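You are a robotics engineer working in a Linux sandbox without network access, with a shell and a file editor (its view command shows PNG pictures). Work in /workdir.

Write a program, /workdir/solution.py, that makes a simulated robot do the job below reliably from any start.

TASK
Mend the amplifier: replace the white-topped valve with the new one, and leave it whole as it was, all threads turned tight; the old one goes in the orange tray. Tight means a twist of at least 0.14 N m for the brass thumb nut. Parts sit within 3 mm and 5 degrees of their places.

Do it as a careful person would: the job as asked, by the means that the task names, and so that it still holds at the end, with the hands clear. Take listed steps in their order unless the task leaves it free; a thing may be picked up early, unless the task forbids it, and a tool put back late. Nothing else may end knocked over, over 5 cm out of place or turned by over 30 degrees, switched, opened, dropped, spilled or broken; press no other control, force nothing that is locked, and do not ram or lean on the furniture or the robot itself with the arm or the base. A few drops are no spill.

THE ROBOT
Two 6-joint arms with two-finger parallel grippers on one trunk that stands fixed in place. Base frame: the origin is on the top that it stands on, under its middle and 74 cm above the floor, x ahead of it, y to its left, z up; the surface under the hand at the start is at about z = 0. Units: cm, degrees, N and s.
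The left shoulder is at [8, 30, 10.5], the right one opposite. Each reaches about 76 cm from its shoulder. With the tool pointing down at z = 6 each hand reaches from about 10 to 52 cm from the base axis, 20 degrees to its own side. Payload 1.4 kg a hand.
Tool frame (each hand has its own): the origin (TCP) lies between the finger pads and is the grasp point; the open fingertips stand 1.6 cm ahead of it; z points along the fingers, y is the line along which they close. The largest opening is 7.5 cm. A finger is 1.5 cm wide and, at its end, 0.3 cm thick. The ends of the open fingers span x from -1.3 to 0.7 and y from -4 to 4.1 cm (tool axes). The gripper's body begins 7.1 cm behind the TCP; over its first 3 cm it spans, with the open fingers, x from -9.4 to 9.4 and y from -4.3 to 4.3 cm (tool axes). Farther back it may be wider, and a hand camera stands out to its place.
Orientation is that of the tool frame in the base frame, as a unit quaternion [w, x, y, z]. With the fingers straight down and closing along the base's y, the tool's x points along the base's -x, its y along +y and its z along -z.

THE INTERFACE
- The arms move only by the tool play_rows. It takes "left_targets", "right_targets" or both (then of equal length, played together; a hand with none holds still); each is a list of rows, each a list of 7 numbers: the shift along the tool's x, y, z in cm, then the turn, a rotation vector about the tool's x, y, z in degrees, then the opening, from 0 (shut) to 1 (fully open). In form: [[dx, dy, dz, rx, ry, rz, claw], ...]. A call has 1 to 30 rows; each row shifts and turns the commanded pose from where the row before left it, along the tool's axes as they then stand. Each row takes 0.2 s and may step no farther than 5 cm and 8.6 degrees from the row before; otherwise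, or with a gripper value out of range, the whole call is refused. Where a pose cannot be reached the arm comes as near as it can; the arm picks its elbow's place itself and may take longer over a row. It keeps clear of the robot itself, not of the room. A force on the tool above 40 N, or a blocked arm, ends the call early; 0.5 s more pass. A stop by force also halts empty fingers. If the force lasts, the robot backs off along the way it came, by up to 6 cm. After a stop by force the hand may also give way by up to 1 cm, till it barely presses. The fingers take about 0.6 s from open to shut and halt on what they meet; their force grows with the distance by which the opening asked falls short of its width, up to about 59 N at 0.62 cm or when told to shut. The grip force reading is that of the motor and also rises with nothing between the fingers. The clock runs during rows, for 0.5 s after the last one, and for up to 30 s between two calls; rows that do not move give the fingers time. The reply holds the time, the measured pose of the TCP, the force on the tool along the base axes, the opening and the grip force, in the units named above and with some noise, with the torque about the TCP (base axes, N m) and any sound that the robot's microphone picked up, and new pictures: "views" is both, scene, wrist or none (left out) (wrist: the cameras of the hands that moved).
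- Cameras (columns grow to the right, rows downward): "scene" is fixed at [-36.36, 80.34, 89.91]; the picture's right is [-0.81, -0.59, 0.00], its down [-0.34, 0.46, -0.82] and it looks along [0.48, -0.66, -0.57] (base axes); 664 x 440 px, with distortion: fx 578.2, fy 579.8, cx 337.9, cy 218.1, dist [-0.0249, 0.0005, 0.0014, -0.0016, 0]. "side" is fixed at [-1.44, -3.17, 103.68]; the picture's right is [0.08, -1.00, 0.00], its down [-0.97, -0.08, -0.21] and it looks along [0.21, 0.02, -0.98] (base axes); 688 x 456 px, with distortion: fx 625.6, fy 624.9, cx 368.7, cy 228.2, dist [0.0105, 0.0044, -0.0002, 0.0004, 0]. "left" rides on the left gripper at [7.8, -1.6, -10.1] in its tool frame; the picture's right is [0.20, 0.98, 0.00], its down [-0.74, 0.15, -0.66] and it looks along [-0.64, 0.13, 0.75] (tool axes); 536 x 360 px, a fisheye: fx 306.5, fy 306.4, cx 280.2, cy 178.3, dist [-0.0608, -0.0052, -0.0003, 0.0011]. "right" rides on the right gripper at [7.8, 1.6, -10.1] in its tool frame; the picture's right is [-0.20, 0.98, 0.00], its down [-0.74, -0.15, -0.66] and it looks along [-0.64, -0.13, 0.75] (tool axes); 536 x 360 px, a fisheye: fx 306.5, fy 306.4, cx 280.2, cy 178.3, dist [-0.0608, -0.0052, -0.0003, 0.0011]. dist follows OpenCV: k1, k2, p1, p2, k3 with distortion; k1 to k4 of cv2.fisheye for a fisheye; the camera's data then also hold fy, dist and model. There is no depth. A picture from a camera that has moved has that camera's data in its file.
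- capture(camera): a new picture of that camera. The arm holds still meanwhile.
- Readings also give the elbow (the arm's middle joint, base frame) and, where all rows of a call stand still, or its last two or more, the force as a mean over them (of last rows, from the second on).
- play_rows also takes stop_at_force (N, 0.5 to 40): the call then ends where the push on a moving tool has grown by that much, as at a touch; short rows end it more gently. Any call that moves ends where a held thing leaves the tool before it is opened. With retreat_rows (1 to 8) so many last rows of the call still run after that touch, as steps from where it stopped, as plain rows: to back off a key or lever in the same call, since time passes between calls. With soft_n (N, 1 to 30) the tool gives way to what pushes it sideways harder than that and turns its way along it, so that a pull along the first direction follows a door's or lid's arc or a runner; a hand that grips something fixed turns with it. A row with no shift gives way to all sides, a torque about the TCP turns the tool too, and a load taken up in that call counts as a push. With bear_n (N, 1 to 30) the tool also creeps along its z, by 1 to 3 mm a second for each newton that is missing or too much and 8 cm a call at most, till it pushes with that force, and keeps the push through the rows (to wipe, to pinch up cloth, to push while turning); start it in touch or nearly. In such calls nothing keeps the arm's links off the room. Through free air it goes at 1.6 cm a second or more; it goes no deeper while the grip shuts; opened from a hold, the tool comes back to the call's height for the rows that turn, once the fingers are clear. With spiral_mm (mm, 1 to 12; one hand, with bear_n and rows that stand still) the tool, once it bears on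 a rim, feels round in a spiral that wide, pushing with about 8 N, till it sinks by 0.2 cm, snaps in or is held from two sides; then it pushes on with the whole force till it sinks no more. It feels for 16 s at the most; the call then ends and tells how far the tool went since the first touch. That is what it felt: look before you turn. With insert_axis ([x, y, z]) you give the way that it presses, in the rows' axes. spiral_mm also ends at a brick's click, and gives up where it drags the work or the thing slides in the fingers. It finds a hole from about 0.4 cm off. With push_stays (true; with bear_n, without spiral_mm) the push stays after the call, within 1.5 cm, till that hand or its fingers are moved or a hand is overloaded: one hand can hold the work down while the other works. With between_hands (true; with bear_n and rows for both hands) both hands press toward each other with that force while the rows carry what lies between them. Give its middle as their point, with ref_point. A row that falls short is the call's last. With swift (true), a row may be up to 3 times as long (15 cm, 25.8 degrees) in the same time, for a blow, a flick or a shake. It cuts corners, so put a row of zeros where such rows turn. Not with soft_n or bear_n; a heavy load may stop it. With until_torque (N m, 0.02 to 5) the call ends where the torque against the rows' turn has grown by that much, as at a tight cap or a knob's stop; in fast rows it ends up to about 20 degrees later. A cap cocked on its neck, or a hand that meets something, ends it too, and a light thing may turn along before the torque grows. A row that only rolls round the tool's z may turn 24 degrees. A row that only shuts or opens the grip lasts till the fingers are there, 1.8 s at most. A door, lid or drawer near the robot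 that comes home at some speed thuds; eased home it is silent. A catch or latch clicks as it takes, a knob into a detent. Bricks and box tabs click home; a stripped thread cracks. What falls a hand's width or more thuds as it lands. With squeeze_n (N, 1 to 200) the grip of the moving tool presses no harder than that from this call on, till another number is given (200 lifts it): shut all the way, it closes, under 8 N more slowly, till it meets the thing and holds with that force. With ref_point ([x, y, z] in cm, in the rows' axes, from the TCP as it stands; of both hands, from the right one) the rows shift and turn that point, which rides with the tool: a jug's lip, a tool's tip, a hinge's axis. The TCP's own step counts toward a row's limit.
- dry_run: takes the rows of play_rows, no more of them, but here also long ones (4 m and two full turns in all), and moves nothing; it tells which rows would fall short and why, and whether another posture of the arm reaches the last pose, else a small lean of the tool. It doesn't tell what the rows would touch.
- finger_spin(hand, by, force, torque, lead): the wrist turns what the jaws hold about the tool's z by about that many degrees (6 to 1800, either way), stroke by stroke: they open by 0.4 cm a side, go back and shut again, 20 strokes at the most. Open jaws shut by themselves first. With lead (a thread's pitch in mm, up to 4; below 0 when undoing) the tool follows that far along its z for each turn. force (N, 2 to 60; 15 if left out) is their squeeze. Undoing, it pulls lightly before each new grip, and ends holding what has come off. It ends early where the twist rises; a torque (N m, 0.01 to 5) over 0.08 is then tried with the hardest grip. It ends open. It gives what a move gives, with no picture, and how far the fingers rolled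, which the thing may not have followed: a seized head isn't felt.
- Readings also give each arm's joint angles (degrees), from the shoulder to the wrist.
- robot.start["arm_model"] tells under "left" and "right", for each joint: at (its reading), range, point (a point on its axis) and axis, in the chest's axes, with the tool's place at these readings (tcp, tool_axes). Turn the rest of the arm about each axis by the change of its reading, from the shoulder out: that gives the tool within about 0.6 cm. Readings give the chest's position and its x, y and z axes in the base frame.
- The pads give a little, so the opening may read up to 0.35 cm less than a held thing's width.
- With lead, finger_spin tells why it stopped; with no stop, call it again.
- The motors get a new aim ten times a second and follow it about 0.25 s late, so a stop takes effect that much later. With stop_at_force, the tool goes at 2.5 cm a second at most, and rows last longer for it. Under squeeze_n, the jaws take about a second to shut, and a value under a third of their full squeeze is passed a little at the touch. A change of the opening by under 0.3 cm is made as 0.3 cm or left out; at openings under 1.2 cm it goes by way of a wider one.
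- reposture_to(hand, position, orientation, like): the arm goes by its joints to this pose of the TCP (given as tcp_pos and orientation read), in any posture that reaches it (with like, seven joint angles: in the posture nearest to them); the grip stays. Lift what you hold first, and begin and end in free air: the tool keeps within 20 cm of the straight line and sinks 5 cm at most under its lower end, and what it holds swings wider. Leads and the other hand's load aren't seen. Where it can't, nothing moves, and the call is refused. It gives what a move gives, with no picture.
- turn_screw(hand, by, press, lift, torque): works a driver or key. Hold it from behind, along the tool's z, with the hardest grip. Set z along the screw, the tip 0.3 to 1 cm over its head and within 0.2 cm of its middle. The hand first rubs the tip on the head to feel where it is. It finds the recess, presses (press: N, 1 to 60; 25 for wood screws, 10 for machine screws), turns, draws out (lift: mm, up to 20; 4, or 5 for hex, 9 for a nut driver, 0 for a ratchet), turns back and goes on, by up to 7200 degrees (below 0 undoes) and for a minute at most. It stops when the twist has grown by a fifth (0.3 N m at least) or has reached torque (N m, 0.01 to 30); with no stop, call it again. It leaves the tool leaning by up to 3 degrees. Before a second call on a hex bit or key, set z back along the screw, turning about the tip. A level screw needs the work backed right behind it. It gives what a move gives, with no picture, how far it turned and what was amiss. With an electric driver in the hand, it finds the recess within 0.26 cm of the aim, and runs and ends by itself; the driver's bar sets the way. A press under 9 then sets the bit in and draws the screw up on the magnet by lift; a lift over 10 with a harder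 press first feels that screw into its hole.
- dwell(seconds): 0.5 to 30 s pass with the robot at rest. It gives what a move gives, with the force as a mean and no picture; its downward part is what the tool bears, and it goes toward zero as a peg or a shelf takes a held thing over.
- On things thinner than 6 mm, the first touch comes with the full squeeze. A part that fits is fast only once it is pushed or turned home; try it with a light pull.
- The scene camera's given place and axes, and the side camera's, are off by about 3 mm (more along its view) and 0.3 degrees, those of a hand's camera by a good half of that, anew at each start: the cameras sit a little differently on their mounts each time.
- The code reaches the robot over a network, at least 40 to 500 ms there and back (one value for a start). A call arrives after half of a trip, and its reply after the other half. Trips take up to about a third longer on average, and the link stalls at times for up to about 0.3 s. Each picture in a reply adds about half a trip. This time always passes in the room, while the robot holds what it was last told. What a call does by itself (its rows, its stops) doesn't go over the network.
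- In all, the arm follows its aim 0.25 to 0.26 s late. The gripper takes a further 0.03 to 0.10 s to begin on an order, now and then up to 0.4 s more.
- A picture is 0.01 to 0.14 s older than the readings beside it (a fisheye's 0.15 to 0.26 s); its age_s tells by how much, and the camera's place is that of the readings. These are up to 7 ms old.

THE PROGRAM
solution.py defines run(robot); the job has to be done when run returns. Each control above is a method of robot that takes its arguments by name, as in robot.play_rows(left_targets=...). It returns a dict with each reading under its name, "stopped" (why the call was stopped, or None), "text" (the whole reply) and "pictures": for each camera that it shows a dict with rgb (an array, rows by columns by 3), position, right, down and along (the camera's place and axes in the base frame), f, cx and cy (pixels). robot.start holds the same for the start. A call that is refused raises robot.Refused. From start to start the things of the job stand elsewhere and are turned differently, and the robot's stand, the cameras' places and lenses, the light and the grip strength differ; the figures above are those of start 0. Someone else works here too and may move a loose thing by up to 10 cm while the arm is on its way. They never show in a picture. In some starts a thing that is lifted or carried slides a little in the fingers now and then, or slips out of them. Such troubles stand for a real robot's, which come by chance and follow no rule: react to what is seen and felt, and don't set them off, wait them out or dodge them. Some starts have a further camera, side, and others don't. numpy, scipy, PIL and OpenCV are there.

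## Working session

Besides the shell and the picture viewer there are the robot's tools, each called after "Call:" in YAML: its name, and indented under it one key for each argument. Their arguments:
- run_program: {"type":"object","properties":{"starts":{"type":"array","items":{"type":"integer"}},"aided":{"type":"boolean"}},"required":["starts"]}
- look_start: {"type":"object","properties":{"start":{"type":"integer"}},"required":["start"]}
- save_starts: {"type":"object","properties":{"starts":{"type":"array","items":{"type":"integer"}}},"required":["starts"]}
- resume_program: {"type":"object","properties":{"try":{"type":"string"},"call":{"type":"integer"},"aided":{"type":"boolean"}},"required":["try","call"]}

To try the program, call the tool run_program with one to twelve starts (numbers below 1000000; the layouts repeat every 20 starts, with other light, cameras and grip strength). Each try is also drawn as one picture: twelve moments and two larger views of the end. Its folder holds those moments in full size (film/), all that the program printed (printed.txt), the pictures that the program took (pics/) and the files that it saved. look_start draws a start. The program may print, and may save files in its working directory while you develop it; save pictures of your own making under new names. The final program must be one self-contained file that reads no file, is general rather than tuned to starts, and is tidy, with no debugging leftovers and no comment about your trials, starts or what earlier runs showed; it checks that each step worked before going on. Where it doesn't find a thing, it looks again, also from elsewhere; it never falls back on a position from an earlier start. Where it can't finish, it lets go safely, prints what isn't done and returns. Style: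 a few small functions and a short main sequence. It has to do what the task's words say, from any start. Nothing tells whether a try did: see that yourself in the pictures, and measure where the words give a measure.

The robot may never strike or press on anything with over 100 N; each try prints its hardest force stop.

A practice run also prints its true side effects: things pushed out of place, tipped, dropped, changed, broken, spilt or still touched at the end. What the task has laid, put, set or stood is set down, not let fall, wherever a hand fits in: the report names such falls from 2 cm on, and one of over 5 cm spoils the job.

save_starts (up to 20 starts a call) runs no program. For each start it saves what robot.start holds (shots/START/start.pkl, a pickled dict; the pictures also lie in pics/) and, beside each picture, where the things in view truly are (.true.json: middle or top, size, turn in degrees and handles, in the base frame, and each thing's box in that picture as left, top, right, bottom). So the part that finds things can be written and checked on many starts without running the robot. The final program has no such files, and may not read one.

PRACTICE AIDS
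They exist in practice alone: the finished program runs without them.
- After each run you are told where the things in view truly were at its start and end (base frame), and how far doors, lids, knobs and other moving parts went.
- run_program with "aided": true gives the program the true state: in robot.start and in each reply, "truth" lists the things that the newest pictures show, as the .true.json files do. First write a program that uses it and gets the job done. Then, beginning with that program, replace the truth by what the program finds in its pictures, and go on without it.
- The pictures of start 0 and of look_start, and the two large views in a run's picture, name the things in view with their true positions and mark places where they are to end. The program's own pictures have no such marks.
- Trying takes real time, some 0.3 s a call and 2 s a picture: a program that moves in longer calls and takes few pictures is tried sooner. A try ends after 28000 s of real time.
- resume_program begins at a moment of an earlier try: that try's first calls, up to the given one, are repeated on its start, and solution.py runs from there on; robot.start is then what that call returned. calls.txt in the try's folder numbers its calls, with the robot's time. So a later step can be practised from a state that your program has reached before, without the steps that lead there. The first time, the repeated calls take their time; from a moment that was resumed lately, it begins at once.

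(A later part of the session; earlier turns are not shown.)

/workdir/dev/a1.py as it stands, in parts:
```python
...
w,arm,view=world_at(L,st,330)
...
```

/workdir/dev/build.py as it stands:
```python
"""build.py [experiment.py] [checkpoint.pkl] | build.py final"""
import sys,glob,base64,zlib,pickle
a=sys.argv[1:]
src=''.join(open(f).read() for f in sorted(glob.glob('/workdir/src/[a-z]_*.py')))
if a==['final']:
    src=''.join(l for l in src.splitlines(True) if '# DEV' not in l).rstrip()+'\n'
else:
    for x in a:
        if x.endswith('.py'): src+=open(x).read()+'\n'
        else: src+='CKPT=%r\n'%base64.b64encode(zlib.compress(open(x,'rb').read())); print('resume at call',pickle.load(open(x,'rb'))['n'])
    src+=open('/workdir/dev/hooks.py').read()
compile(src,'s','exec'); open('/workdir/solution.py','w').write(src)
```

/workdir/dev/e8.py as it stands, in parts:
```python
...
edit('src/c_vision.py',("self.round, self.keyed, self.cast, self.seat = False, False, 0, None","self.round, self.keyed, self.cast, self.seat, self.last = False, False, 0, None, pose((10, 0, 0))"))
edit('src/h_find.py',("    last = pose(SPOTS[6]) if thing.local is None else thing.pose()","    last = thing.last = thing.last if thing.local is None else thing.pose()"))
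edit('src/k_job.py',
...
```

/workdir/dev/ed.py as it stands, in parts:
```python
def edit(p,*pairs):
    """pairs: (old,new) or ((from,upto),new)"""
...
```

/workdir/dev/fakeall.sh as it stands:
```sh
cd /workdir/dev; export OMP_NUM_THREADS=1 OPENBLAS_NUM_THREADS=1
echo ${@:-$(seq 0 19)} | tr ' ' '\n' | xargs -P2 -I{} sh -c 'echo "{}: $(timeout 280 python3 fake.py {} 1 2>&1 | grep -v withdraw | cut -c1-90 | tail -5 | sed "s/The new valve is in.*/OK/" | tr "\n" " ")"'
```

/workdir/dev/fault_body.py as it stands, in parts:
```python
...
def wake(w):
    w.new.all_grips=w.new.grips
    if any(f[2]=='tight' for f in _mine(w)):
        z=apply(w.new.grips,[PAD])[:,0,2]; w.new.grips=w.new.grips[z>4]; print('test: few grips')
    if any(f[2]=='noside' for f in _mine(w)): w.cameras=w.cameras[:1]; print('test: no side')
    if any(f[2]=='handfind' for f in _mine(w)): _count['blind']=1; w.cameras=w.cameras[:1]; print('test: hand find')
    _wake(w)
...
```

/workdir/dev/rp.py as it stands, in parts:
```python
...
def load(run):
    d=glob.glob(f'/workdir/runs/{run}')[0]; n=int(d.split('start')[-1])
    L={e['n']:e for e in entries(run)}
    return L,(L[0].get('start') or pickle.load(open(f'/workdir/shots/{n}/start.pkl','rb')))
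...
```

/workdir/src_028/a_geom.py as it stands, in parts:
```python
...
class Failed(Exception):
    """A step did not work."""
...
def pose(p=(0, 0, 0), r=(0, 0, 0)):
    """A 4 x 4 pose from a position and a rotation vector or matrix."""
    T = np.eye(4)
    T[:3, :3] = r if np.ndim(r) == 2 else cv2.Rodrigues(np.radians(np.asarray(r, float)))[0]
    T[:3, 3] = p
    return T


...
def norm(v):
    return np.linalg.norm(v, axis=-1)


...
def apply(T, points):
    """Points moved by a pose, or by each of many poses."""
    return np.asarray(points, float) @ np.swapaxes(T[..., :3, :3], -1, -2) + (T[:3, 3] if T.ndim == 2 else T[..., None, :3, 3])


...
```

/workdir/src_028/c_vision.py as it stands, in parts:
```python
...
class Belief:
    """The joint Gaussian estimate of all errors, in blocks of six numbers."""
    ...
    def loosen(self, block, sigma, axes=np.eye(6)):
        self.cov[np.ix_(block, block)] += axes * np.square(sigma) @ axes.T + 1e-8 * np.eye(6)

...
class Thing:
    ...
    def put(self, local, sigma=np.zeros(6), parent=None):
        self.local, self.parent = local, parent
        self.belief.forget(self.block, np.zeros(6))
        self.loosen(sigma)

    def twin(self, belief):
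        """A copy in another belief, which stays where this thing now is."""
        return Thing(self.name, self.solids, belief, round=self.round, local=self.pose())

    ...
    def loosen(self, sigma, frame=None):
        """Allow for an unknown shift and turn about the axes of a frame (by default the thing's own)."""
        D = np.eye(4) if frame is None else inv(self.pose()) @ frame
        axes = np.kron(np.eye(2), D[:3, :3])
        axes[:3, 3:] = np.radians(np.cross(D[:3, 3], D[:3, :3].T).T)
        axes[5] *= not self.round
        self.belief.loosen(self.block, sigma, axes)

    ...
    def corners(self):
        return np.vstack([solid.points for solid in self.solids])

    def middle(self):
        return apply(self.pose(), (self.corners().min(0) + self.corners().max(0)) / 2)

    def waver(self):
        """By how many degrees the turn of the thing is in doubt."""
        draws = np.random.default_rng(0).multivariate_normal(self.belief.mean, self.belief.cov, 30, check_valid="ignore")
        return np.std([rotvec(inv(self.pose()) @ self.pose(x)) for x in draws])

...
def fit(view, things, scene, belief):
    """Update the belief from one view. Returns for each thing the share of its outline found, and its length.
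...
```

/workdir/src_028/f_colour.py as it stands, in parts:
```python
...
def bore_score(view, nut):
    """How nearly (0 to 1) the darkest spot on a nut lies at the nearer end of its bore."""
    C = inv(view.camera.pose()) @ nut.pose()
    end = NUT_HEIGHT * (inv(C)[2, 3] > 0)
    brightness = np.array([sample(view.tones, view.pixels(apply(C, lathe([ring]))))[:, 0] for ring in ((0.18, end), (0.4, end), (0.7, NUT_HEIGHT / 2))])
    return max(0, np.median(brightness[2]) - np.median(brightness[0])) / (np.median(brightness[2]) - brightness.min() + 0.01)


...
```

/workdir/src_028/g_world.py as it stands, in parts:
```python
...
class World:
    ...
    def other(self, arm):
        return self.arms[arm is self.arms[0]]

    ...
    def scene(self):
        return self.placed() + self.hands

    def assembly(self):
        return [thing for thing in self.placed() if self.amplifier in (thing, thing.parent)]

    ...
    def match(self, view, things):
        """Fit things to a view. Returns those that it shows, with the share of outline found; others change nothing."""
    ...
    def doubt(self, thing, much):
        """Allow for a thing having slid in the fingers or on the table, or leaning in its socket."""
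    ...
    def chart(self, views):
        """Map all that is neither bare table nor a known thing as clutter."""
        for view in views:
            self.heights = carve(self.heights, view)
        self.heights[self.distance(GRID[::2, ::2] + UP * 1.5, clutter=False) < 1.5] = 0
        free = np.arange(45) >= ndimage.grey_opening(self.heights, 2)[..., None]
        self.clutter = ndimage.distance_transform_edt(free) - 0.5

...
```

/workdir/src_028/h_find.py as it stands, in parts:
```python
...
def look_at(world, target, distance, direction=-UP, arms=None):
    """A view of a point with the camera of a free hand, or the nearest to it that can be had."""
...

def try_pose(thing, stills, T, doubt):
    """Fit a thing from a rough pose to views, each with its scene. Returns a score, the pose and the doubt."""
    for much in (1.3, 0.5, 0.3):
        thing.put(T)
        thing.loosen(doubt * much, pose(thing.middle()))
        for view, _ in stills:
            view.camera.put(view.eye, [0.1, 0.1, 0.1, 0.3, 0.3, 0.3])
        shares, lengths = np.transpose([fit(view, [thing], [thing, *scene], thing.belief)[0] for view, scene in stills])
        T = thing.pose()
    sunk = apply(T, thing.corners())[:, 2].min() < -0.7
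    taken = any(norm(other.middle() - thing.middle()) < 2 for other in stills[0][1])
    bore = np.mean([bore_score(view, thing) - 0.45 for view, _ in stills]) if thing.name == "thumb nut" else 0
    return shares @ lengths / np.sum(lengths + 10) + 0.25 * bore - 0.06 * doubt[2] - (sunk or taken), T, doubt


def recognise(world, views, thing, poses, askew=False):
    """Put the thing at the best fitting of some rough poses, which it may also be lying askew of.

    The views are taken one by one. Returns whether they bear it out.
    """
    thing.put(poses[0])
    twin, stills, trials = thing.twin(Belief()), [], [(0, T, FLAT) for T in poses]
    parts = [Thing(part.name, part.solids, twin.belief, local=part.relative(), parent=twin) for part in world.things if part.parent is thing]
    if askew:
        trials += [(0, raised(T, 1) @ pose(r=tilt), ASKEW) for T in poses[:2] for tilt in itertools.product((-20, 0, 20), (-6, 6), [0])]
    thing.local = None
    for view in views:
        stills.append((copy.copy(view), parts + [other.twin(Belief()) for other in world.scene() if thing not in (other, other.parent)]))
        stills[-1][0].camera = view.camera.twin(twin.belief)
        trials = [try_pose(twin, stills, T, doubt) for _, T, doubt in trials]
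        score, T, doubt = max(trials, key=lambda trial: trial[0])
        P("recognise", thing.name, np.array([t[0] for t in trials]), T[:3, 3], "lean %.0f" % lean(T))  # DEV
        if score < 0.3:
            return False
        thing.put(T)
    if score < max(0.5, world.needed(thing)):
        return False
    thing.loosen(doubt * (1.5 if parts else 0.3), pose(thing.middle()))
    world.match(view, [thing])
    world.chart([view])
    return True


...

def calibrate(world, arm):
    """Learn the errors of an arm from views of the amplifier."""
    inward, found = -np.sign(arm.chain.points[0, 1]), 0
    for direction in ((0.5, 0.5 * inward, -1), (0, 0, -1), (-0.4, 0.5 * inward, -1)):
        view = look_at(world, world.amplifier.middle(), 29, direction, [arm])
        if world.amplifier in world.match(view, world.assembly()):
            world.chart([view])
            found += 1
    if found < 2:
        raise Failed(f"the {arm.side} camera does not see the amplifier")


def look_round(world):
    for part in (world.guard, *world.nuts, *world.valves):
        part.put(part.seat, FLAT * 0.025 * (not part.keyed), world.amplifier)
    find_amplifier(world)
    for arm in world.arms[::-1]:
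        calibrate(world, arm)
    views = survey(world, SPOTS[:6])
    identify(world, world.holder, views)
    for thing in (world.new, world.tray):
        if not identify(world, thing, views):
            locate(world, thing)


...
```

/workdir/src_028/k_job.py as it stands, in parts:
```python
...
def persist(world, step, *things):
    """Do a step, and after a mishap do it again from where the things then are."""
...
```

View /workdir/v/z.png

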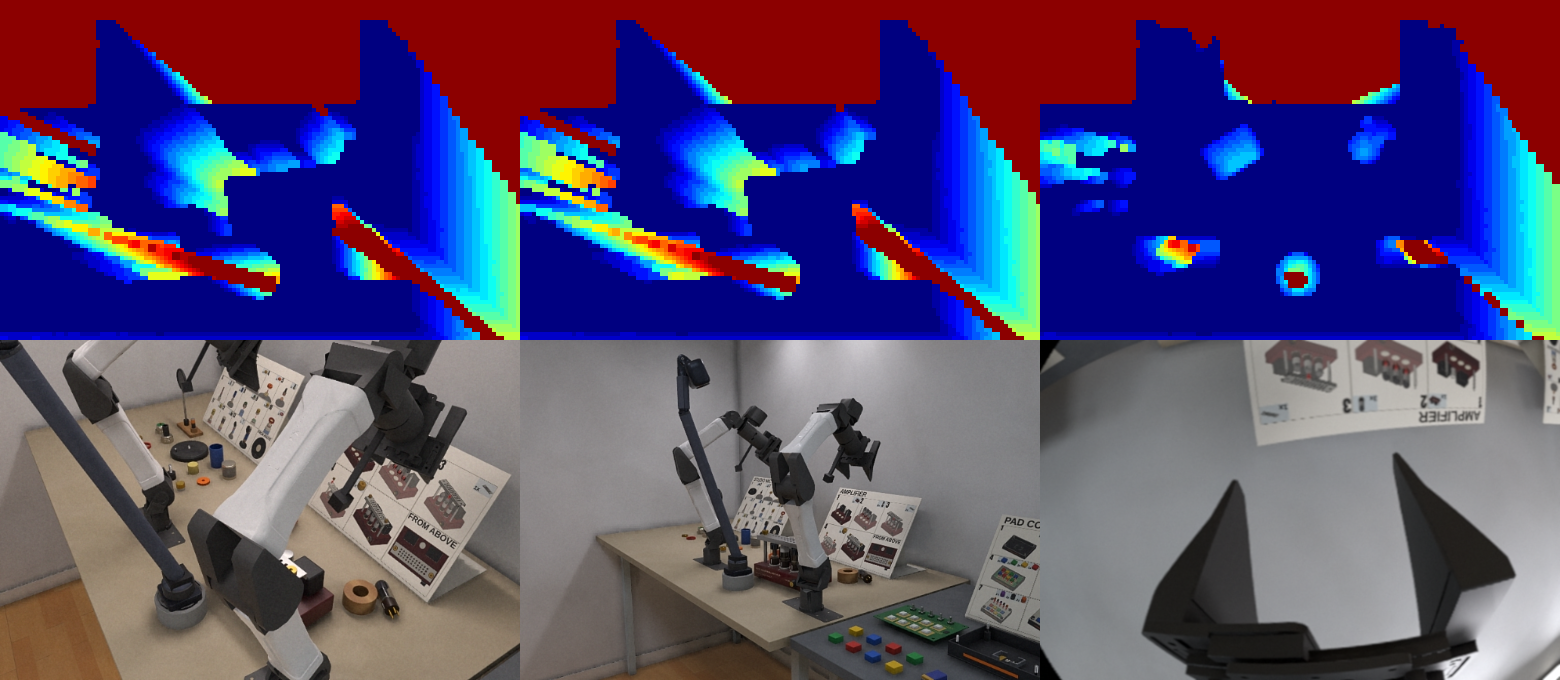

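```bash
cd /workdir/dev; cat > e9.py <<'E'
from ed import edit
edit('src/h_find.py',
(('def try_pose(','def recognise('),'''def try_pose(things, stills, T, doubt):
    """Fit a thing and what rides on it from a rough pose to views, each with its scene. Returns a score, the pose and the doubt."""
    thing = things[0]
    for much in (1.3, 0.5, 0.3):
        thing.put(T)
        thing.loosen(doubt * much, pose(thing.middle()))
        for view, _ in stills:
            view.camera.put(view.eye, view.doubt)
        shares, lengths = np.transpose([fit(view, things, [thing, *scene], thing.belief) for view, scene in stills])
        T = thing.pose()
    share = np.prod(np.sum(shares * lengths, 1) / np.sum(lengths + 10, 1)) ** (1 / len(things))
    sunk = apply(T, thing.corners())[:, 2].min() < -0.7
    taken = any(norm(other.middle() - thing.middle()) < 2 for other in stills[0][1])
    bore = np.mean([bore_score(view, thing) - 0.45 for view, _ in stills]) if thing.name == "thumb nut" else 0
    return share + 0.25 * bore - 0.06 * doubt[2] - (sunk or taken), T, doubt


'''),
('''        stills.append((copy.copy(view), parts + [other.twin(Belief()) for other in world.scene() if thing not in (other, other.parent)]))
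        stills[-1][0].camera = view.camera.twin(twin.belief)
        trials = [try_pose(twin, stills, T, doubt) for _, T, doubt in trials]
''','''        still = copy.copy(view)
        still.camera, still.doubt = view.camera.twin(twin.belief), np.repeat([0.33, 1], 3) * max(0.3, view.camera.waver())
        stills.append((still, parts + [other.twin(Belief()) for other in world.scene() if thing not in (other, other.parent)]))
        fitted = [twin] + [part for part in parts if part.name == "guard" and view.camera.parent]
        trials = [try_pose(fitted, stills, T, doubt) for _, T, doubt in trials]
'''),
(('def calibrate(','def look_round('),'''def calibrate(world, arm, distance):
    """Learn the errors of an arm from views of the amplifier. Returns whether enough of them showed it."""
    inward, found = -np.sign(arm.chain.points[0, 1]), 0
    for direction in ((0.5, 0.5 * inward, -1), (0, 0, -1), (-0.4, 0.5 * inward, -1)):
        view = look_at(world, world.amplifier.middle(), distance, direction, [arm])
        if world.amplifier in world.match(view, world.assembly()):
            world.chart([view])
            found += 1
    return found > 1


'''),
('''    for arm in world.arms[::-1]:
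        calibrate(world, arm)
''','''    arms = world.arms[::-1]
    for distance in (29, 36, 29):
        arms = [arm for arm in arms if not calibrate(world, arm, distance)]
    if arms:
        raise Failed(f"the {arms[0].side} camera does not see the amplifier")
'''))
E
cat ed.py; cd /workdir && PYTHONPATH=dev python3 dev/e9.py; diff src_028/h_find.py src/h_find.py | head -90; cat dev/mk27.sh; grep -n "handfind" -A6 dev/fault_body.py | head -30
```

```text
def edit(p,*pairs):
    """pairs: (old,new) or ((from,upto),new)"""
    p='/workdir/'+p; s=open(p).read()
    for a,b in pairs:
        if isinstance(a,tuple):
            i=s.index(a[0]); j=s.index(a[1],i) if a[1] else len(s); s=s[:i]+b+s[j:]
        else:
            assert s.count(a)==1,(p,a,s.count(a)); s=s.replace(a,b)
    open(p,'w').write(s)
52,53c52,54
< def try_pose(thing, stills, T, doubt):
<     """Fit a thing from a rough pose to views, each with its scene. Returns a score, the pose and the doubt."""
---
> def try_pose(things, stills, T, doubt):
>     """Fit a thing and what rides on it from a rough pose to views, each with its scene. Returns a score, the pose and the doubt."""
>     thing = things[0]
58,59c59,60
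<             view.camera.put(view.eye, [0.1, 0.1, 0.1, 0.3, 0.3, 0.3])
<         shares, lengths = np.transpose([fit(view, [thing], [thing, *scene], thing.belief)[0] for view, scene in stills])
---
>             view.camera.put(view.eye, view.doubt)
>         shares, lengths = np.transpose([fit(view, things, [thing, *scene], thing.belief) for view, scene in stills])
60a62
>     share = np.prod(np.sum(shares * lengths, 1) / np.sum(lengths + 10, 1)) ** (1 / len(things))
64c66
<     return shares @ lengths / np.sum(lengths + 10) + 0.25 * bore - 0.06 * doubt[2] - (sunk or taken), T, doubt
---
>     return share + 0.25 * bore - 0.06 * doubt[2] - (sunk or taken), T, doubt
79,81c81,85
<         stills.append((copy.copy(view), parts + [other.twin(Belief()) for other in world.scene() if thing not in (other, other.parent)]))
<         stills[-1][0].camera = view.camera.twin(twin.belief)
<         trials = [try_pose(twin, stills, T, doubt) for _, T, doubt in trials]
---
>         still = copy.copy(view)
>         still.camera, still.doubt = view.camera.twin(twin.belief), np.repeat([0.33, 1], 3) * max(0.3, view.camera.waver())
>         stills.append((still, parts + [other.twin(Belief()) for other in world.scene() if thing not in (other, other.parent)]))
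>         fitted = [twin] + [part for part in parts if part.name == "guard" and view.camera.parent]
>         trials = [try_pose(fitted, stills, T, doubt) for _, T, doubt in trials]
203,204c207,208
< def calibrate(world, arm):
<     """Learn the errors of an arm from views of the amplifier."""
---
> def calibrate(world, arm, distance):
>     """Learn the errors of an arm from views of the amplifier. Returns whether enough of them showed it."""
207c211
<         view = look_at(world, world.amplifier.middle(), 29, direction, [arm])
---
>         view = look_at(world, world.amplifier.middle(), distance, direction, [arm])
211,212c215
<     if found < 2:
<         raise Failed(f"the {arm.side} camera does not see the amplifier")
---
>     return found > 1
219,220c222,226
<     for arm in world.arms[::-1]:
<         calibrate(world, arm)
---
>     arms = world.arms[::-1]
>     for distance in (29, 36, 29):
>         arms = [arm for arm in arms if not calibrate(world, arm, distance)]
>     if arms:
>         raise Failed(f"the {arms[0].side} camera does not see the amplifier")
python3 mkfault.py 20:guard:0:invert 23:guard:0:invert 26:guard:0:invert 31:guard:0:invert 22:thumb_nut:0:invert 25:thumb_nut:1:invert 27:thumb_nut:0:invert 33:thumb_nut:1:invert "38:x:0:noside" "24:thumb_nut:3:(0,0,8)" "36:guard:2:(0,0,9)" "32:thumb_nut:4:(0,0,10)"; sed -i 's/ + 2.5 \* righted//' x_fault.py; python3 build.py x_fault.py
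11:    if any(f[2]=='handfind' for f in _mine(w)): _count['blind']=1; w.cameras=w.cameras[:1]; print('test: hand find')
12-    _wake(w)
13-_identify=identify
14-def identify(w,t,views,hints=()):
15-    if t is w.amplifier and _count.get('blind') and not hints:
16-        views=[v for v in views if v.camera.parent]
17-        if not views: return False
--
25:        if t.name.replace(' ','_')==name and _count[t.name]==count and d not in('tight','noside','handfind','invert'):
26-            print('test drop',name,'at call',NCALL[0]); P('TEST DROP',NCALL[0])
27-            if d=='flip':
28-                T=random_poses(w.rng,150000,(15,-35,3),(45,35,16)); T=T[(T[:,2,2]<.3)&((abs(T[:,2,0])<.3)|t.round)]
29-                pts=apply(T,t.balls[:,:3]); T=T[(w.distance(pts*[1,1,0]+UP,[t]).min(1)>2.5)&(pts[...,2].min(1)>1.5)]
30-                T=T[arm.margin(holding(arm,T),OPEN,[t])>1]
31-                if not len(T): print('no flip pose'); continue
```

```bash
cd /workdir; cat src/i_handle.py src/j_nuts.py
```

```text
# ---------------------------------------------------------------- handling things

GAP = 1.4
SLOPES = (0, 10, 20, 28, 34)


def comfort(margin):
    """A score for clearances: room counts only up to a comfortable amount, and none rules a choice out."""
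    return np.where(margin > 0, -2 * np.exp(-np.maximum(margin, 0)), -np.inf)


def best(scores):
    return np.unravel_index(np.argmax(scores), np.shape(scores))


def room_round(world, thing, places):
    """The gap between a thing at these poses and everything else."""
    return (world.distance(apply(places, thing.balls[:, :3]), [thing]) - thing.balls[:, 3]).min(-1)


def rate(arm, thing, T):
    """Scores for tool poses at which a thing is taken or put down from above."""
    margin = arm.margin(raised(T, 0.6 * (thing is arm.held)), thing.width + GAP, [thing])
    fine = margin > 0
    score = comfort(margin)
    score[fine] += comfort(arm.margin(raised(T[fine], thing.lift), thing.width + GAP, [thing])) / 2
    score[fine] -= norm((arm.solve(T[fine]) - REST) / [500, 500, 500, 900, 300, 500])
    return score


def grip_scores(arm, thing, grips):
    """The grips with which this arm could hold the thing now, and their scores."""
    if thing.parent in arm.world.arms:
        grip = inv(thing.relative())
        alike = (norm(rotvec(grips @ inv(grip))) < 25) & (norm((grips - grip)[:, :3, 3]) < 1.8)
        return grip[None], np.array([0 if thing is arm.held and alike.any() else -np.inf])
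    T, off_centre = thing.pose() @ grips, norm(apply(grips, [PAD])[:, 0, :2])
    scores = rate(arm, thing, T) - 3 * abs(T[:, 2, 1]) + off_centre * (2 if thing.keyed else -1)
    if thing.parent:
        scores += -40 * arm.side_force(T) ** 2 if thing.keyed else steep(None, grips)
    else:
        sight = np.linspace((T @ arm.camera.relative())[:, :3, 3], T[:, :3, 3] + T[:, :3, 2], 12)
        scores += 5 * np.minimum(arm.world.distance(sight, [thing], clutter=False).min(0) - 0.5, 0)
    return grips, scores


def plan_direct(arm, thing, goals, grips, liking):
    """(score, arm, grip, goal) for the best way in which one arm brings the thing to one of the goals."""
    grips, scores = grip_scores(arm, thing, grips)
    ranked = np.argsort(-scores)[:max(1, np.isfinite(scores).sum())]
    usable = np.r_[ranked[:30], ranked[30::len(ranked) // 50 + 1]]
    grips = grips[usable]
    scores = scores[usable] + rate(arm, thing, goals[:, None] @ grips) + liking(goals[:, None], grips)
    goal, grip = best(scores)
    return scores[goal, grip], arm, grips[grip], goals[goal]


def plan_handover(giver, thing, goals, grips, liking):
    """(score, giver, its grip, the thing's pose where the hands meet, the other hand's grip)."""
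    world, taker, width = giver.world, giver.world.other(giver), thing.width + GAP
    firsts, first_scores = grip_scores(giver, thing, thing.grips)
    second_scores = (rate(taker, thing, goals[:, None] @ grips) + liking(goals[:, None], grips)).max(0)
    a, b = np.argsort(-first_scores)[:80], np.argsort(-second_scores)[:60]
    mine, theirs = giver.bulk(width), taker.bulk(width)
    apart = gaps(apply(firsts[a, None], mine[:, :3]), mine[:, 3], apply(grips[None, b], theirs[:, :3]), theirs[:, 3])
    pairs = first_scores[a, None] + second_scores[b] + comfort(apart - 1.3)
    meetings = random_poses(world.rng, 4000, (12, -22, 7), (42, 22, 32))
    filled = apply(meetings, thing.balls[:, :3])
    meetings = meetings[(np.minimum(world.distance(filled, [thing]), filled[..., 2]) - thing.balls[:, 3]).min(1) > 3]
    plans = [(-np.inf,)]
    for i, j in zip(*np.unravel_index(np.argsort(-pairs, None)[:min(40, np.isfinite(pairs).sum())], pairs.shape)):
        first, second = meetings @ firsts[a[i]], meetings[:, None] @ [grips[b[j]], raised(grips[b[j]], 4.5)]
        room = np.minimum(giver.chain.room(giver.solve(first)), taker.chain.room(taker.solve(second)).min(1))
        for k in sorted(np.flatnonzero(room > 6), key=lambda k: first[k, 2, 3] - min(room[k], 14))[:8]:
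            margin = min(giver.margin(first[k] @ [pose(), pose(UP * -4)], width, [thing], taker.limbs(taker.solve(second[k, 0]))).min(),
                         taker.margin(second[k], width, [thing], giver.limbs(giver.solve(first[k]))).min())
            plans.append((pairs[i, j] + comfort(margin - 1.5) - first[k, 2, 3] / 50, giver, firsts[a[i]], meetings[k], grips[b[j]]))
    return max(plans, key=lambda plan: plan[0])


def clamp(arm, thing, squeeze):
    """Shut the fingers on a thing and check its width."""
    if abs(arm.jaws(0, squeeze) - thing.width + 0.15) > 0.4:
        arm.jaws(thing.width + GAP)
        raise Failed(f"the fingers missed the {thing.name}")


def reach(arm, thing, grip, way):
    """Put the open fingers round a thing, coming from this far away (a vector) and looking at it twice."""
    arm.opening = thing.width + GAP
    arm.travel(arm.solve(pose(way) @ thing.pose() @ grip))
    arm.world.confirm(arm, thing)
    arm.settle(pose(way) @ thing.pose() @ grip, within=0.3)
    arm.settle(pose(way * 0.1) @ thing.pose() @ grip, within=0.3)
    arm.world.confirm(arm, thing)
    arm.settle(thing.pose() @ grip, within=0.13)


def take(arm, thing):
    clamp(arm, thing, thing.squeeze)
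    thing.move_to(arm, [0.12, 0.12, 0.12, 1.5, 1.5, 2])
    arm.held = thing


def let_go(arm):
    thing, arm.held = arm.held, None
    thing.move_to(None, [0.2, 0.2, 0.2, 3, 3, 3])
    arm.jaws(thing.width + GAP)


def holding(arm, T):
    """The tool pose that brings the held thing to a pose."""
    return T @ inv(arm.held.relative())


def pull_out(arm):
    """Pull the held valve straight up, ever harder, until it is out of its socket."""
    start = arm.tool()
    for height in np.arange(0.8, 7, 0.4):
        arm.run_rows(arm.solve(np.array([raised(start, height - 0.2), raised(start, height)])))
        P("pull %.1f" % height, arm.tool()[:3, 3] - start[:3, 3], rotvec(inv(start) @ arm.tool()), arm.read("force"))  # DEV
        if arm.tool()[2, 3] > start[2, 3] + PIN_LENGTH:
            return


def pick(arm, thing, grip):
    world, plugged = arm.world, thing.keyed and thing.parent
    world.other(arm).travel(REST)
    reach(arm, thing, grip, UP * thing.lift)
    take(arm, thing)
    above = raised(arm.tool(), thing.lift)
    if plugged:
        pull_out(arm)
    arm.slide(above, 0.4)
    world.confirm(arm, thing)


def hand_over(giver, thing, meeting, grip):
    taker = giver.world.other(giver)
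    taker.travel(REST)
    giver.travel(giver.solve(holding(giver, meeting)))
    giver.world.confirm(giver, thing)
    reach(taker, thing, grip, thing.pose()[:3, 2] * 4.5)
    take(taker, thing)
    giver.held = None
    giver.jaws(thing.width + GAP)
    giver.slide(giver.tool() @ pose(UP * -4))
    giver.travel(REST)
    giver.world.confirm(taker, thing)


def nudge(world, thing):
    """Push a thing that lies too close to others to be gripped into the open, with the shut fingers."""
    def gain(yaw):
        place = pose(turned(yaw)[:3, 0] * 2) @ thing.pose()
        return min(room_round(world, thing, place), 4) - norm(place[:3, 3] - (28, 0, 0)) / 10

    tips = np.repeat(random_poses(world.rng, 30000, (-6, 0, 0), (-0.7, 0, 0))[:, None], 4, 1)
    tips[:, 2:, 0, 3], tips[:, ::3, 2, 3] = 1.5, 3
    shoulder = [*thing.middle()[:2], apply(thing.pose(), thing.corners())[:, 2].max() - 0.5]
    paths = pose(shoulder, UP * max(AROUND, key=gain)) @ tips[tips[:, 0, 2, 2] < -0.7] @ pose(UP * -1.5)
    scores = [comfort(arm.margin(paths, 0, [thing]).min(1)) + 5 * np.minimum(arm.margin(paths[:, 1], 0), 0.4) for arm in world.arms]
    side, k = best(scores)
    P("nudge", thing.name, side, scores[side][k], paths[k, 1:3, :3, 3].ravel(), "tilt %.0f" % (180 - lean(paths[k, 0])))  # DEV
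    if np.isfinite(scores[side][k]):
        arm = world.arms[side]
        world.other(arm).travel(REST)
        arm.jaws(0, 25)
        arm.travel(arm.solve(paths[k, 0]))
        for T in paths[k]:
            arm.settle(T, within=0.3, tries=2)


def bring(world, thing, goals, grips, liking, may_turn=True):
    """Get a thing into a hand with one of these grips, so that it can go to one of the goals. Returns arm and goal."""
    for _ in range(6):
        if thing is world.new and not thing.parent:
            find_roll(world, thing)
        score, arm, grip, goal = max((plan_direct(arm, thing, goals, grips, liking) for arm in world.arms), key=lambda plan: plan[0])
        P("direct", thing.name, "%.2f" % score, arm.side, grip[:3, 3], "tilt %.0f" % (180 - lean(grip)), goal[:3, 3], "lean %.0f" % lean(goal))  # DEV
        if np.isfinite(score) and arm.held:
            return arm, goal
        if np.isfinite(score):
            pick(arm, thing, grip)
            continue
        plans = [plan_handover(arm, thing, goals, grips, liking) for arm in world.arms if may_turn and not thing.round]
        score, *plan = max(plans, key=lambda plan: plan[0], default=[score])
        P("handover", score, plan and (plan[0].side, "tilt %.0f cam %.1f" % (180 - lean(plan[1]), plan[1][2, 0]), plan[2][:3, 3], plan[2][:3, 2], "tilt %.0f yaw %.0f" % (180 - lean(plan[3]), heading(plan[3][:3, 0]))))  # DEV
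        if np.isfinite(score) and plan[0].held:
            hand_over(plan[0], thing, *plan[2:])
        elif np.isfinite(score):
            pick(plan[0], thing, plan[1])
        elif may_turn:
            park(world, thing, goals[0, :3, 3])
        else:
            break
    size_up(world, goals[0, :3, 3] if thing.parent in world.arms else thing.middle())
    if not thing.parent and not any(np.isfinite(grip_scores(arm, thing, thing.grips)[1]).any() for arm in world.arms):
        nudge(world, thing)
    raise Failed(f"no way to bring the {thing.name} to its place")


def set_down(arm, place):
    thing = arm.held
    try:
        arm.settle(holding(arm, raised(place, 0.6)), within=0.2, tries=4)
    except Failed:
        arm.world.avoid(apply(place, thing.balls[:, :3]))
        raise
    arm.slide(holding(arm, raised(place, -0.1)), 0.25)
    let_go(arm)
    arm.slide(raised(arm.tool(), thing.lift))


def carry(arm, place):
    """Carry the held thing to above a pose."""
    arm.world.other(arm).travel(REST)
    arm.travel(arm.solve(holding(arm, raised(place, arm.held.lift))))
    return arm.world.confirm(arm, arm.held)


def laid(thing, T, floor=0.0):
    """A pose moved up or down until the thing just touches a floor."""
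    return raised(T, floor - apply(T, thing.corners())[:, 2].min())


def can_be_righted(world, nut, places):
    """Whether a nut that lies on its side at these poses can be taken from its top, so that it can be stood up."""
    yaws = angle_about(UP, np.eye(3)[0], places[:, :3, 2])
    T = np.array([grips_at([*place[:2, 3], 1], [yaw], [42]) for place, yaw in zip(places, yaws)])
    return np.any([arm.margin(T, nut.width + GAP, [nut]) > 0.2 for arm in world.arms], 0) & (abs(places[:, 2:3, 2]) < 0.7)


def park(world, thing, near):
    """Lay a thing on a free piece of the table near a point, well clear of tall things and if possible the right way up."""
    def liking(places, grips):
        spots, up = places[..., :3, 3], places[..., 2, 2]
        room = np.minimum(room_round(world, thing, places), 7) + np.minimum(world.distance(spots + UP * 24), 19) + np.minimum(spots[..., 0], 25) / 2
        settled = -abs(up) if thing.keyed else up - abs(up) * norm(places[..., :2, 2])
        righted = thing.round and can_be_righted(world, thing, places[:, 0])
        return room / 5 - norm((spots - near)[..., :2]) / 30 + 7 * settled + 2.5 * righted

    def somewhere(rest):
        tipped = turned(rng.uniform(0, 360)) @ pose(r=(0, -rng.choice(slopes), 0))
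        return laid(thing, pose(rng.uniform((12, -40, 0), (45, 40, 0))) @ tipped @ rest @ turned(rng.choice(rolls)))

    rng = world.rng
    slopes, rolls = ([0], [0]) if thing is world.guard else (SLOPES if thing.keyed else SLOPES[:3], AROUND)
    places = np.array([somewhere(thing.rests[k % 2 * rng.integers(len(thing.rests))]) for k in range(4000)])
    arm, place = bring(world, thing, places[room_round(world, thing, places) > 1.5][:700], thing.grips, liking, may_turn=False)
    carry(arm, place)
    set_down(arm, place)
    if place[2, 2] < 0.999 or not recognise(world, [world.view(arm.camera)], thing, [place]):
        locate(world, thing)


def line_up(arm, seat, within=0.07):
    """Bring the held thing to a pose on the amplifier, as the camera sees both."""
    world, thing = arm.world, arm.held
    for _ in range(4):
        arm.settle(holding(arm, world.amplifier.pose() @ seat), thing.relative()[:3, 3], within * 0.8, 8)
        error = misfit(arm, thing, seat)
        if norm(error[:3, 3] * [1, 1, 0.4]) < within and norm(rotvec(error)) < 1:
            break


def misfit(arm, thing, seat):
    """The pose of a thing, seen anew, in the frame of its seat on the amplifier."""
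    if not set(arm.world.confirm(arm, thing)) & set(arm.world.assembly()):
        raise Failed("the amplifier is not where it was")
    error = inv(arm.world.amplifier.pose() @ seat) @ thing.pose()
    P("   misfit", error[:3, 3], rotvec(error), arm.read("force"))  # DEV
    return error


def lower_onto(arm, seat, rim, enough):
    """Lower the held thing onto its seat until it is below the height `enough`; off its mark it stops at `rim`.

    A thing that will not go in is laid down, so that it is taken afresh.
    """
    world, thing = arm.world, arm.held
    carry(arm, world.amplifier.pose() @ seat)
    for attempt in range(9):
        aside = pose(turned(137.5 * attempt)[:3, 0] * 0.07 * np.sqrt(max(0, attempt - 1)))
        line_up(arm, aside @ raised(seat, rim + 0.3))
        arm.slide(holding(arm, world.amplifier.pose() @ aside @ raised(seat, rim - 0.9)), 0.15)
        height = apply(misfit(arm, thing, seat), thing.ends)[:, 2].max()
        P(" lowered", thing.name, attempt, round(height, 2))  # DEV
        if height < enough:
            return
        if thing.round or height > rim:
            sight = thing.middle() - arm.camera.pose()[:3, 3]
            thing.local = pose(sight @ arm.tool()[:3, :3] / sight[2] * (rim - height) * 0.7) @ thing.local
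        arm.slide(raised(arm.tool(), 0.5), 0.25)
    arm.slide(holding(arm, world.amplifier.pose() @ raised(seat, thing.lift)))
    park(world, thing, thing.middle())
    raise Failed(f"the {thing.name} does not go in")


def leave_seated(arm, seat):
    """Check that the held thing sits in its place on the amplifier, let go of it and see that it stays."""
    thing = arm.held
    if apply(misfit(arm, thing, seat), thing.ends)[:, 2].max() > 0.3:
        raise Failed(f"the {thing.name} does not sit in its place")
    let_go(arm)
    thing.put(seat, FLAT * 0.1, arm.world.amplifier)
    arm.slide(raised(arm.tool(), thing.lift))
    if norm(apply(misfit(arm, thing, seat), thing.ends) - thing.ends).max() > 0.25:
        raise Failed(f"the {thing.name} did not stay in its place")


def steep(goals, grips):
    """A liking for grips with the wrist right above the thing, so that pulling and pushing do not bend it."""
    off = norm(grips[:, 2, :3] - unit([-0.22, 0, -1]))
    return np.where(off < 0.33, -20 * off ** 2, -np.inf)


# ---------------------------------------------------------------- the thumb nuts

PITCH, THREAD = 0.1, 0.6
TIGHT, IDLE_TWIST = 0.17, 0.09
STROKE_STEP = 8
UPRIGHT_GRIPS = grips_at(NUT_GRIP, AROUND, (9, 13, 17, 21, 26))


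def stroke_grips(arm, nut):
    """The longest reachable row of grips round a nut, counterclockwise, in the nut's frame."""
    grips = np.array([grips_at(NUT_GRIP, range(0, 360, STROKE_STEP), [tilt]) for tilt in range(0, 19, 3)])
    fine = arm.margin(nut.pose() @ grips, nut.width + GAP, [nut, arm.world.guard]) > 0.2
    runs = [(k, run) for k, row in enumerate(fine) for run, in ndimage.find_objects(ndimage.label(np.tile(row, 2))[0])]
    k, run = max(runs, key=lambda r: r[1].stop - r[1].start - r[0], default=(0, slice(0)))
    return np.vstack([grips[k], grips[k]])[run]


def come_to_nut(world, nut):
    """Put the open fingers of the arm that can turn a nut farthest round it. Returns the arm and its grip."""
    if max(len(stroke_grips(arm, nut)) for arm in world.arms) < 12:
        size_up(world, nut.middle())
    arm = max(world.arms, key=lambda arm: len(stroke_grips(arm, nut)) - norm(arm.chain.points[0] - nut.middle()) / 3)
    apart = norm(UPRIGHT_GRIPS[:, None, :2, 1] - stroke_grips(arm, nut)[:, :2, 1]).min(1, initial=2)
    scores = rate(arm, nut, laid(nut, nut.pose(), GUARD_Z + THREAD) @ UPRIGHT_GRIPS) - 20 * apart
    if scores.max() < -20:
        raise Failed("no hand can turn the thumb nut")
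    grip = UPRIGHT_GRIPS[best(scores + steep(None, UPRIGHT_GRIPS))]
    world.other(arm).travel(REST)
    reach(arm, nut, grip, UP * nut.lift)
    return arm, grip


def swing_to(arm, nut, grips, k):
    """Turn the open fingers round the nut to one of the grips, and measure how high the nut stands."""
    here = np.argmin(norm(rotvec(inv(arm.tool()) @ nut.pose() @ grips)))
    arm.jaws(nut.width + GAP)
    arm.run_rows(arm.solve(raised(nut.pose(), 0.1) @ grips[[*range(here, k, 2 if k > here else -2), k]]), swift=True)
    nut.loosen([0.01, 0.01, 0.1, 0, 0, 0])
    arm.world.confirm(arm, nut)
    arm.settle(nut.pose() @ grips[k], within=0.17)
    P("stroke", arm.side, len(grips), "h %.2f" % (nut.relative()[2, 3] - GUARD_Z), "t", arm.world.reading["time"])  # DEV
    return nut.relative()[2, 3] - GUARD_Z


def stroke(arm, nut, grips, way, squeeze):
    """Turn the nut through the grips, following its thread up (way = 1) or down (way = -1)."""
    clamp(arm, nut, squeeze)
    rise = way * PITCH * STROKE_STEP / 360
    arm.run_rows([arm.solve(raised(nut.pose(), rise * k) @ grips[k]) for k in range(1, len(grips))])


def return_to(arm, nut, grips, grip):
    swing_to(arm, nut, grips, np.argmin(norm(rotvec(inv(grip) @ grips))))
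    arm.settle(nut.pose() @ grip, within=0.13)


def comes_off(arm, nut):
    """Try to lift the nut off its stud; if it comes, the arm holds it."""
    place, start = nut.relative(), arm.tool()
    take(arm, nut)
    arm.slide(raised(start, 1.3), 0.3)
    if arm.tool()[2, 3] > start[2, 3] + 0.5:
        return True
    arm.slide(start)
    let_go(arm)
    nut.put(place, FLAT * 0.02, arm.world.amplifier)
    return False


def unscrew(world, nut):
    arm, grip = come_to_nut(world, nut)
    heights = []
    for _ in range(70):
        grips = stroke_grips(arm, nut)
        heights.append(swing_to(arm, nut, grips, 0))
        stroke(arm, nut, grips, 1, 40 if heights[-1] < 0.2 else nut.squeeze)
        if min(heights[-3:]) > THREAD - 0.13 or len(heights) % 8 == 0 and heights[-1] < heights[-6] + 0.1:
            return_to(arm, nut, grips, grip)
            if comes_off(arm, nut):
                arm.slide(raised(arm.tool(), 0.6))
                return world.confirm(arm, nut)
    raise Failed("the thumb nut does not come off")


def twist(arm, nut):
    """The torque (N m) with which a nut resists being screwed on, beyond the friction of the wrist."""
    moment = arm.read("moment") + np.cross(arm.tool()[:3, 3] - nut.middle(), arm.read("force")) / 100
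    return moment[2] - IDLE_TWIST


def is_tight(arm, nut, grip):
    """Turn the nut on in small steps with a hard grip, until it proves to be loose or tight."""
    clamp(arm, nut, 45)
    twists = []
    for angle in range(3, 43, 3):
        arm.run_rows([arm.solve(nut.pose() @ turned(-angle) @ grip)])
        twists.append(twist(arm, nut))
        if len(twists) > 3 and not TIGHT / 3 < np.mean(twists[-4:]) < TIGHT:
            break
    P("  twists", np.array(twists))  # DEV
    arm.run_rows([arm.solve(nut.pose() @ turned(-angle - 5) @ grip)])
    return np.mean(twists[-4:]) >= TIGHT


def tighten(world, nut):
    arm, grip = come_to_nut(world, nut)
    for count in range(70):
        grips = stroke_grips(arm, nut)[::-1]
        if swing_to(arm, nut, grips, 0) < 0.17 + count / 400 and is_tight(arm, nut, grips[0]):
            return_to(arm, nut, grips, grip)
            arm.slide(raised(arm.tool(), nut.lift + THREAD))
            return
        stroke(arm, nut, grips, -1, 16)
    raise Failed("the thumb nut does not get tight")
```

```bash
cd /workdir/dev; sed -n 1,20p fault_body.py; cat mkfault.py | head -20; python3 - <<'E'
import json,glob
zs=set()
for f in glob.glob('/workdir/shots/*/pics/*scene.true.json')+glob.glob('/workdir/shots/*/pics/*side.true.json'):
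    t=json.load(open(f)); t=t if isinstance(t,list) else t.get('things',t)
    zs|={round(x['centre'][2],1) for x in t if x['name']=='valve' and 'centre' in x}
print(len(glob.glob('/workdir/shots/*')),zs)
E
cat > x_look.py <<'E'
_identify=identify
def identify(w,t,views,hints=()):
    if t is w.amplifier and BLIND[0] and not hints:
        views=[v for v in views if v.camera.parent]
        if not views: return False
    return _identify(w,t,views,hints)
BLIND=[0]
def mend(world):
    c=[t for t in world.robot.start['truth'] if t['name']=='valve guard' and 'centre' in t]
    BLIND[0]=not c or min(norm(np.array(c[0]['centre'][:2])-p) for p in ((19.6,5.5),(14.1,-6.0)))>.3
    wake(world); persist(world, look_round)
    print('blind',BLIND[0],'guard',world.guard.middle(),'new',world.new.middle(),'tray',world.tray.middle())
    raise Failed('test end')
E
python3 build.py; bash fakeall.sh 0 2 14 18; python3 build.py x_look.py
```

```text
_carry=carry; _count={}; _wake=wake; _nudge=nudge
def _mine(w):
    s=w.robot.start; key=np.r_[s['pictures']['scene']['position'],s['left_tcp_pos']]
    return [f[1:] for f in FAULTS if abs(key-f[0]).max()<.03]
def wake(w):
    w.new.all_grips=w.new.grips
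    if any(f[2]=='tight' for f in _mine(w)):
        z=apply(w.new.grips,[PAD])[:,0,2]; w.new.grips=w.new.grips[z>4]; print('test: few grips')
    if any(f[2]=='noside' for f in _mine(w)): w.cameras=w.cameras[:1]; print('test: no side')
    if any(f[2]=='handfind' for f in _mine(w)): _count['blind']=1; w.cameras=w.cameras[:1]; print('test: hand find')
    _wake(w)
_identify=identify
def identify(w,t,views,hints=()):
    if t is w.amplifier and _count.get('blind') and not hints:
        views=[v for v in views if v.camera.parent]
        if not views: return False
    return _identify(w,t,views,hints)
def nudge(w,t):
    _nudge(w,t); w.new.grips=w.new.all_grips
"""mkfault.py START:name:count:(dx,dy,dz|flip|wall|tight) ... -> x_fault.py"""
import sys,pickle,numpy as np
F=[]
for a in sys.argv[1:]:
    n,name,count,d=a.split(':'); s=pickle.load(open(f'/workdir/shots/{n}/start.pkl','rb'))
    F.append((list(map(float,s['pictures']['scene']['position']))+list(map(float,s['left_tcp_pos'])),name,int(count),d if d.isalpha() else eval(d)))
open('x_fault.py','w').write(f'FAULTS={F!r}\n'+open('fault_body.py').read())
s=open('../src/i_handle.py').read(); s=s[s.index('def park('):s.index('def line_up')]
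s=s.replace('def park(','def park_inverted(').replace('else up - abs','else -up - abs').replace('may_turn=False','may_turn=thing is world.guard').replace('thing.rests[k % 2 * rng.integers(len(thing.rests))]','thing.rests[rng.integers(1,len(thing.rests)) if k%2 else 1]')
open('x_fault.py','a').write(s)
s=open('../src/i_handle.py').read()
a=s[s.index('def plan_handover('):s.index('def clamp')]; b=s[s.index('def hand_over('):s.index('def nudge')]
open('x_fault.py','a').write(a.replace('raised(grips[b[j]], 4.5)','raised(grips[b[j]], -4.5*np.sign(grips[b[j]][2,2]))')+b.replace('* 4.5','* -4.5*np.sign(grip[2,2])'))
40 {8.8, 1.5}
0: OK cpu 21 s, memory 270 MB  sim 566 cpu 21 calls 362 
2: OK cpu 32 s, memory 276 MB  sim 549 cpu 32 calls 362 
14: OK cpu 18 s, memory 259 MB  sim 545 cpu 18 calls 361 
18: #190 no free way for the left arm OK cpu 45 s, memory 292 MB  sim 572 cpu 46 calls 387 
```

```bash
cd /workdir; grep -c "test end" solution.py
```

```text
1
```

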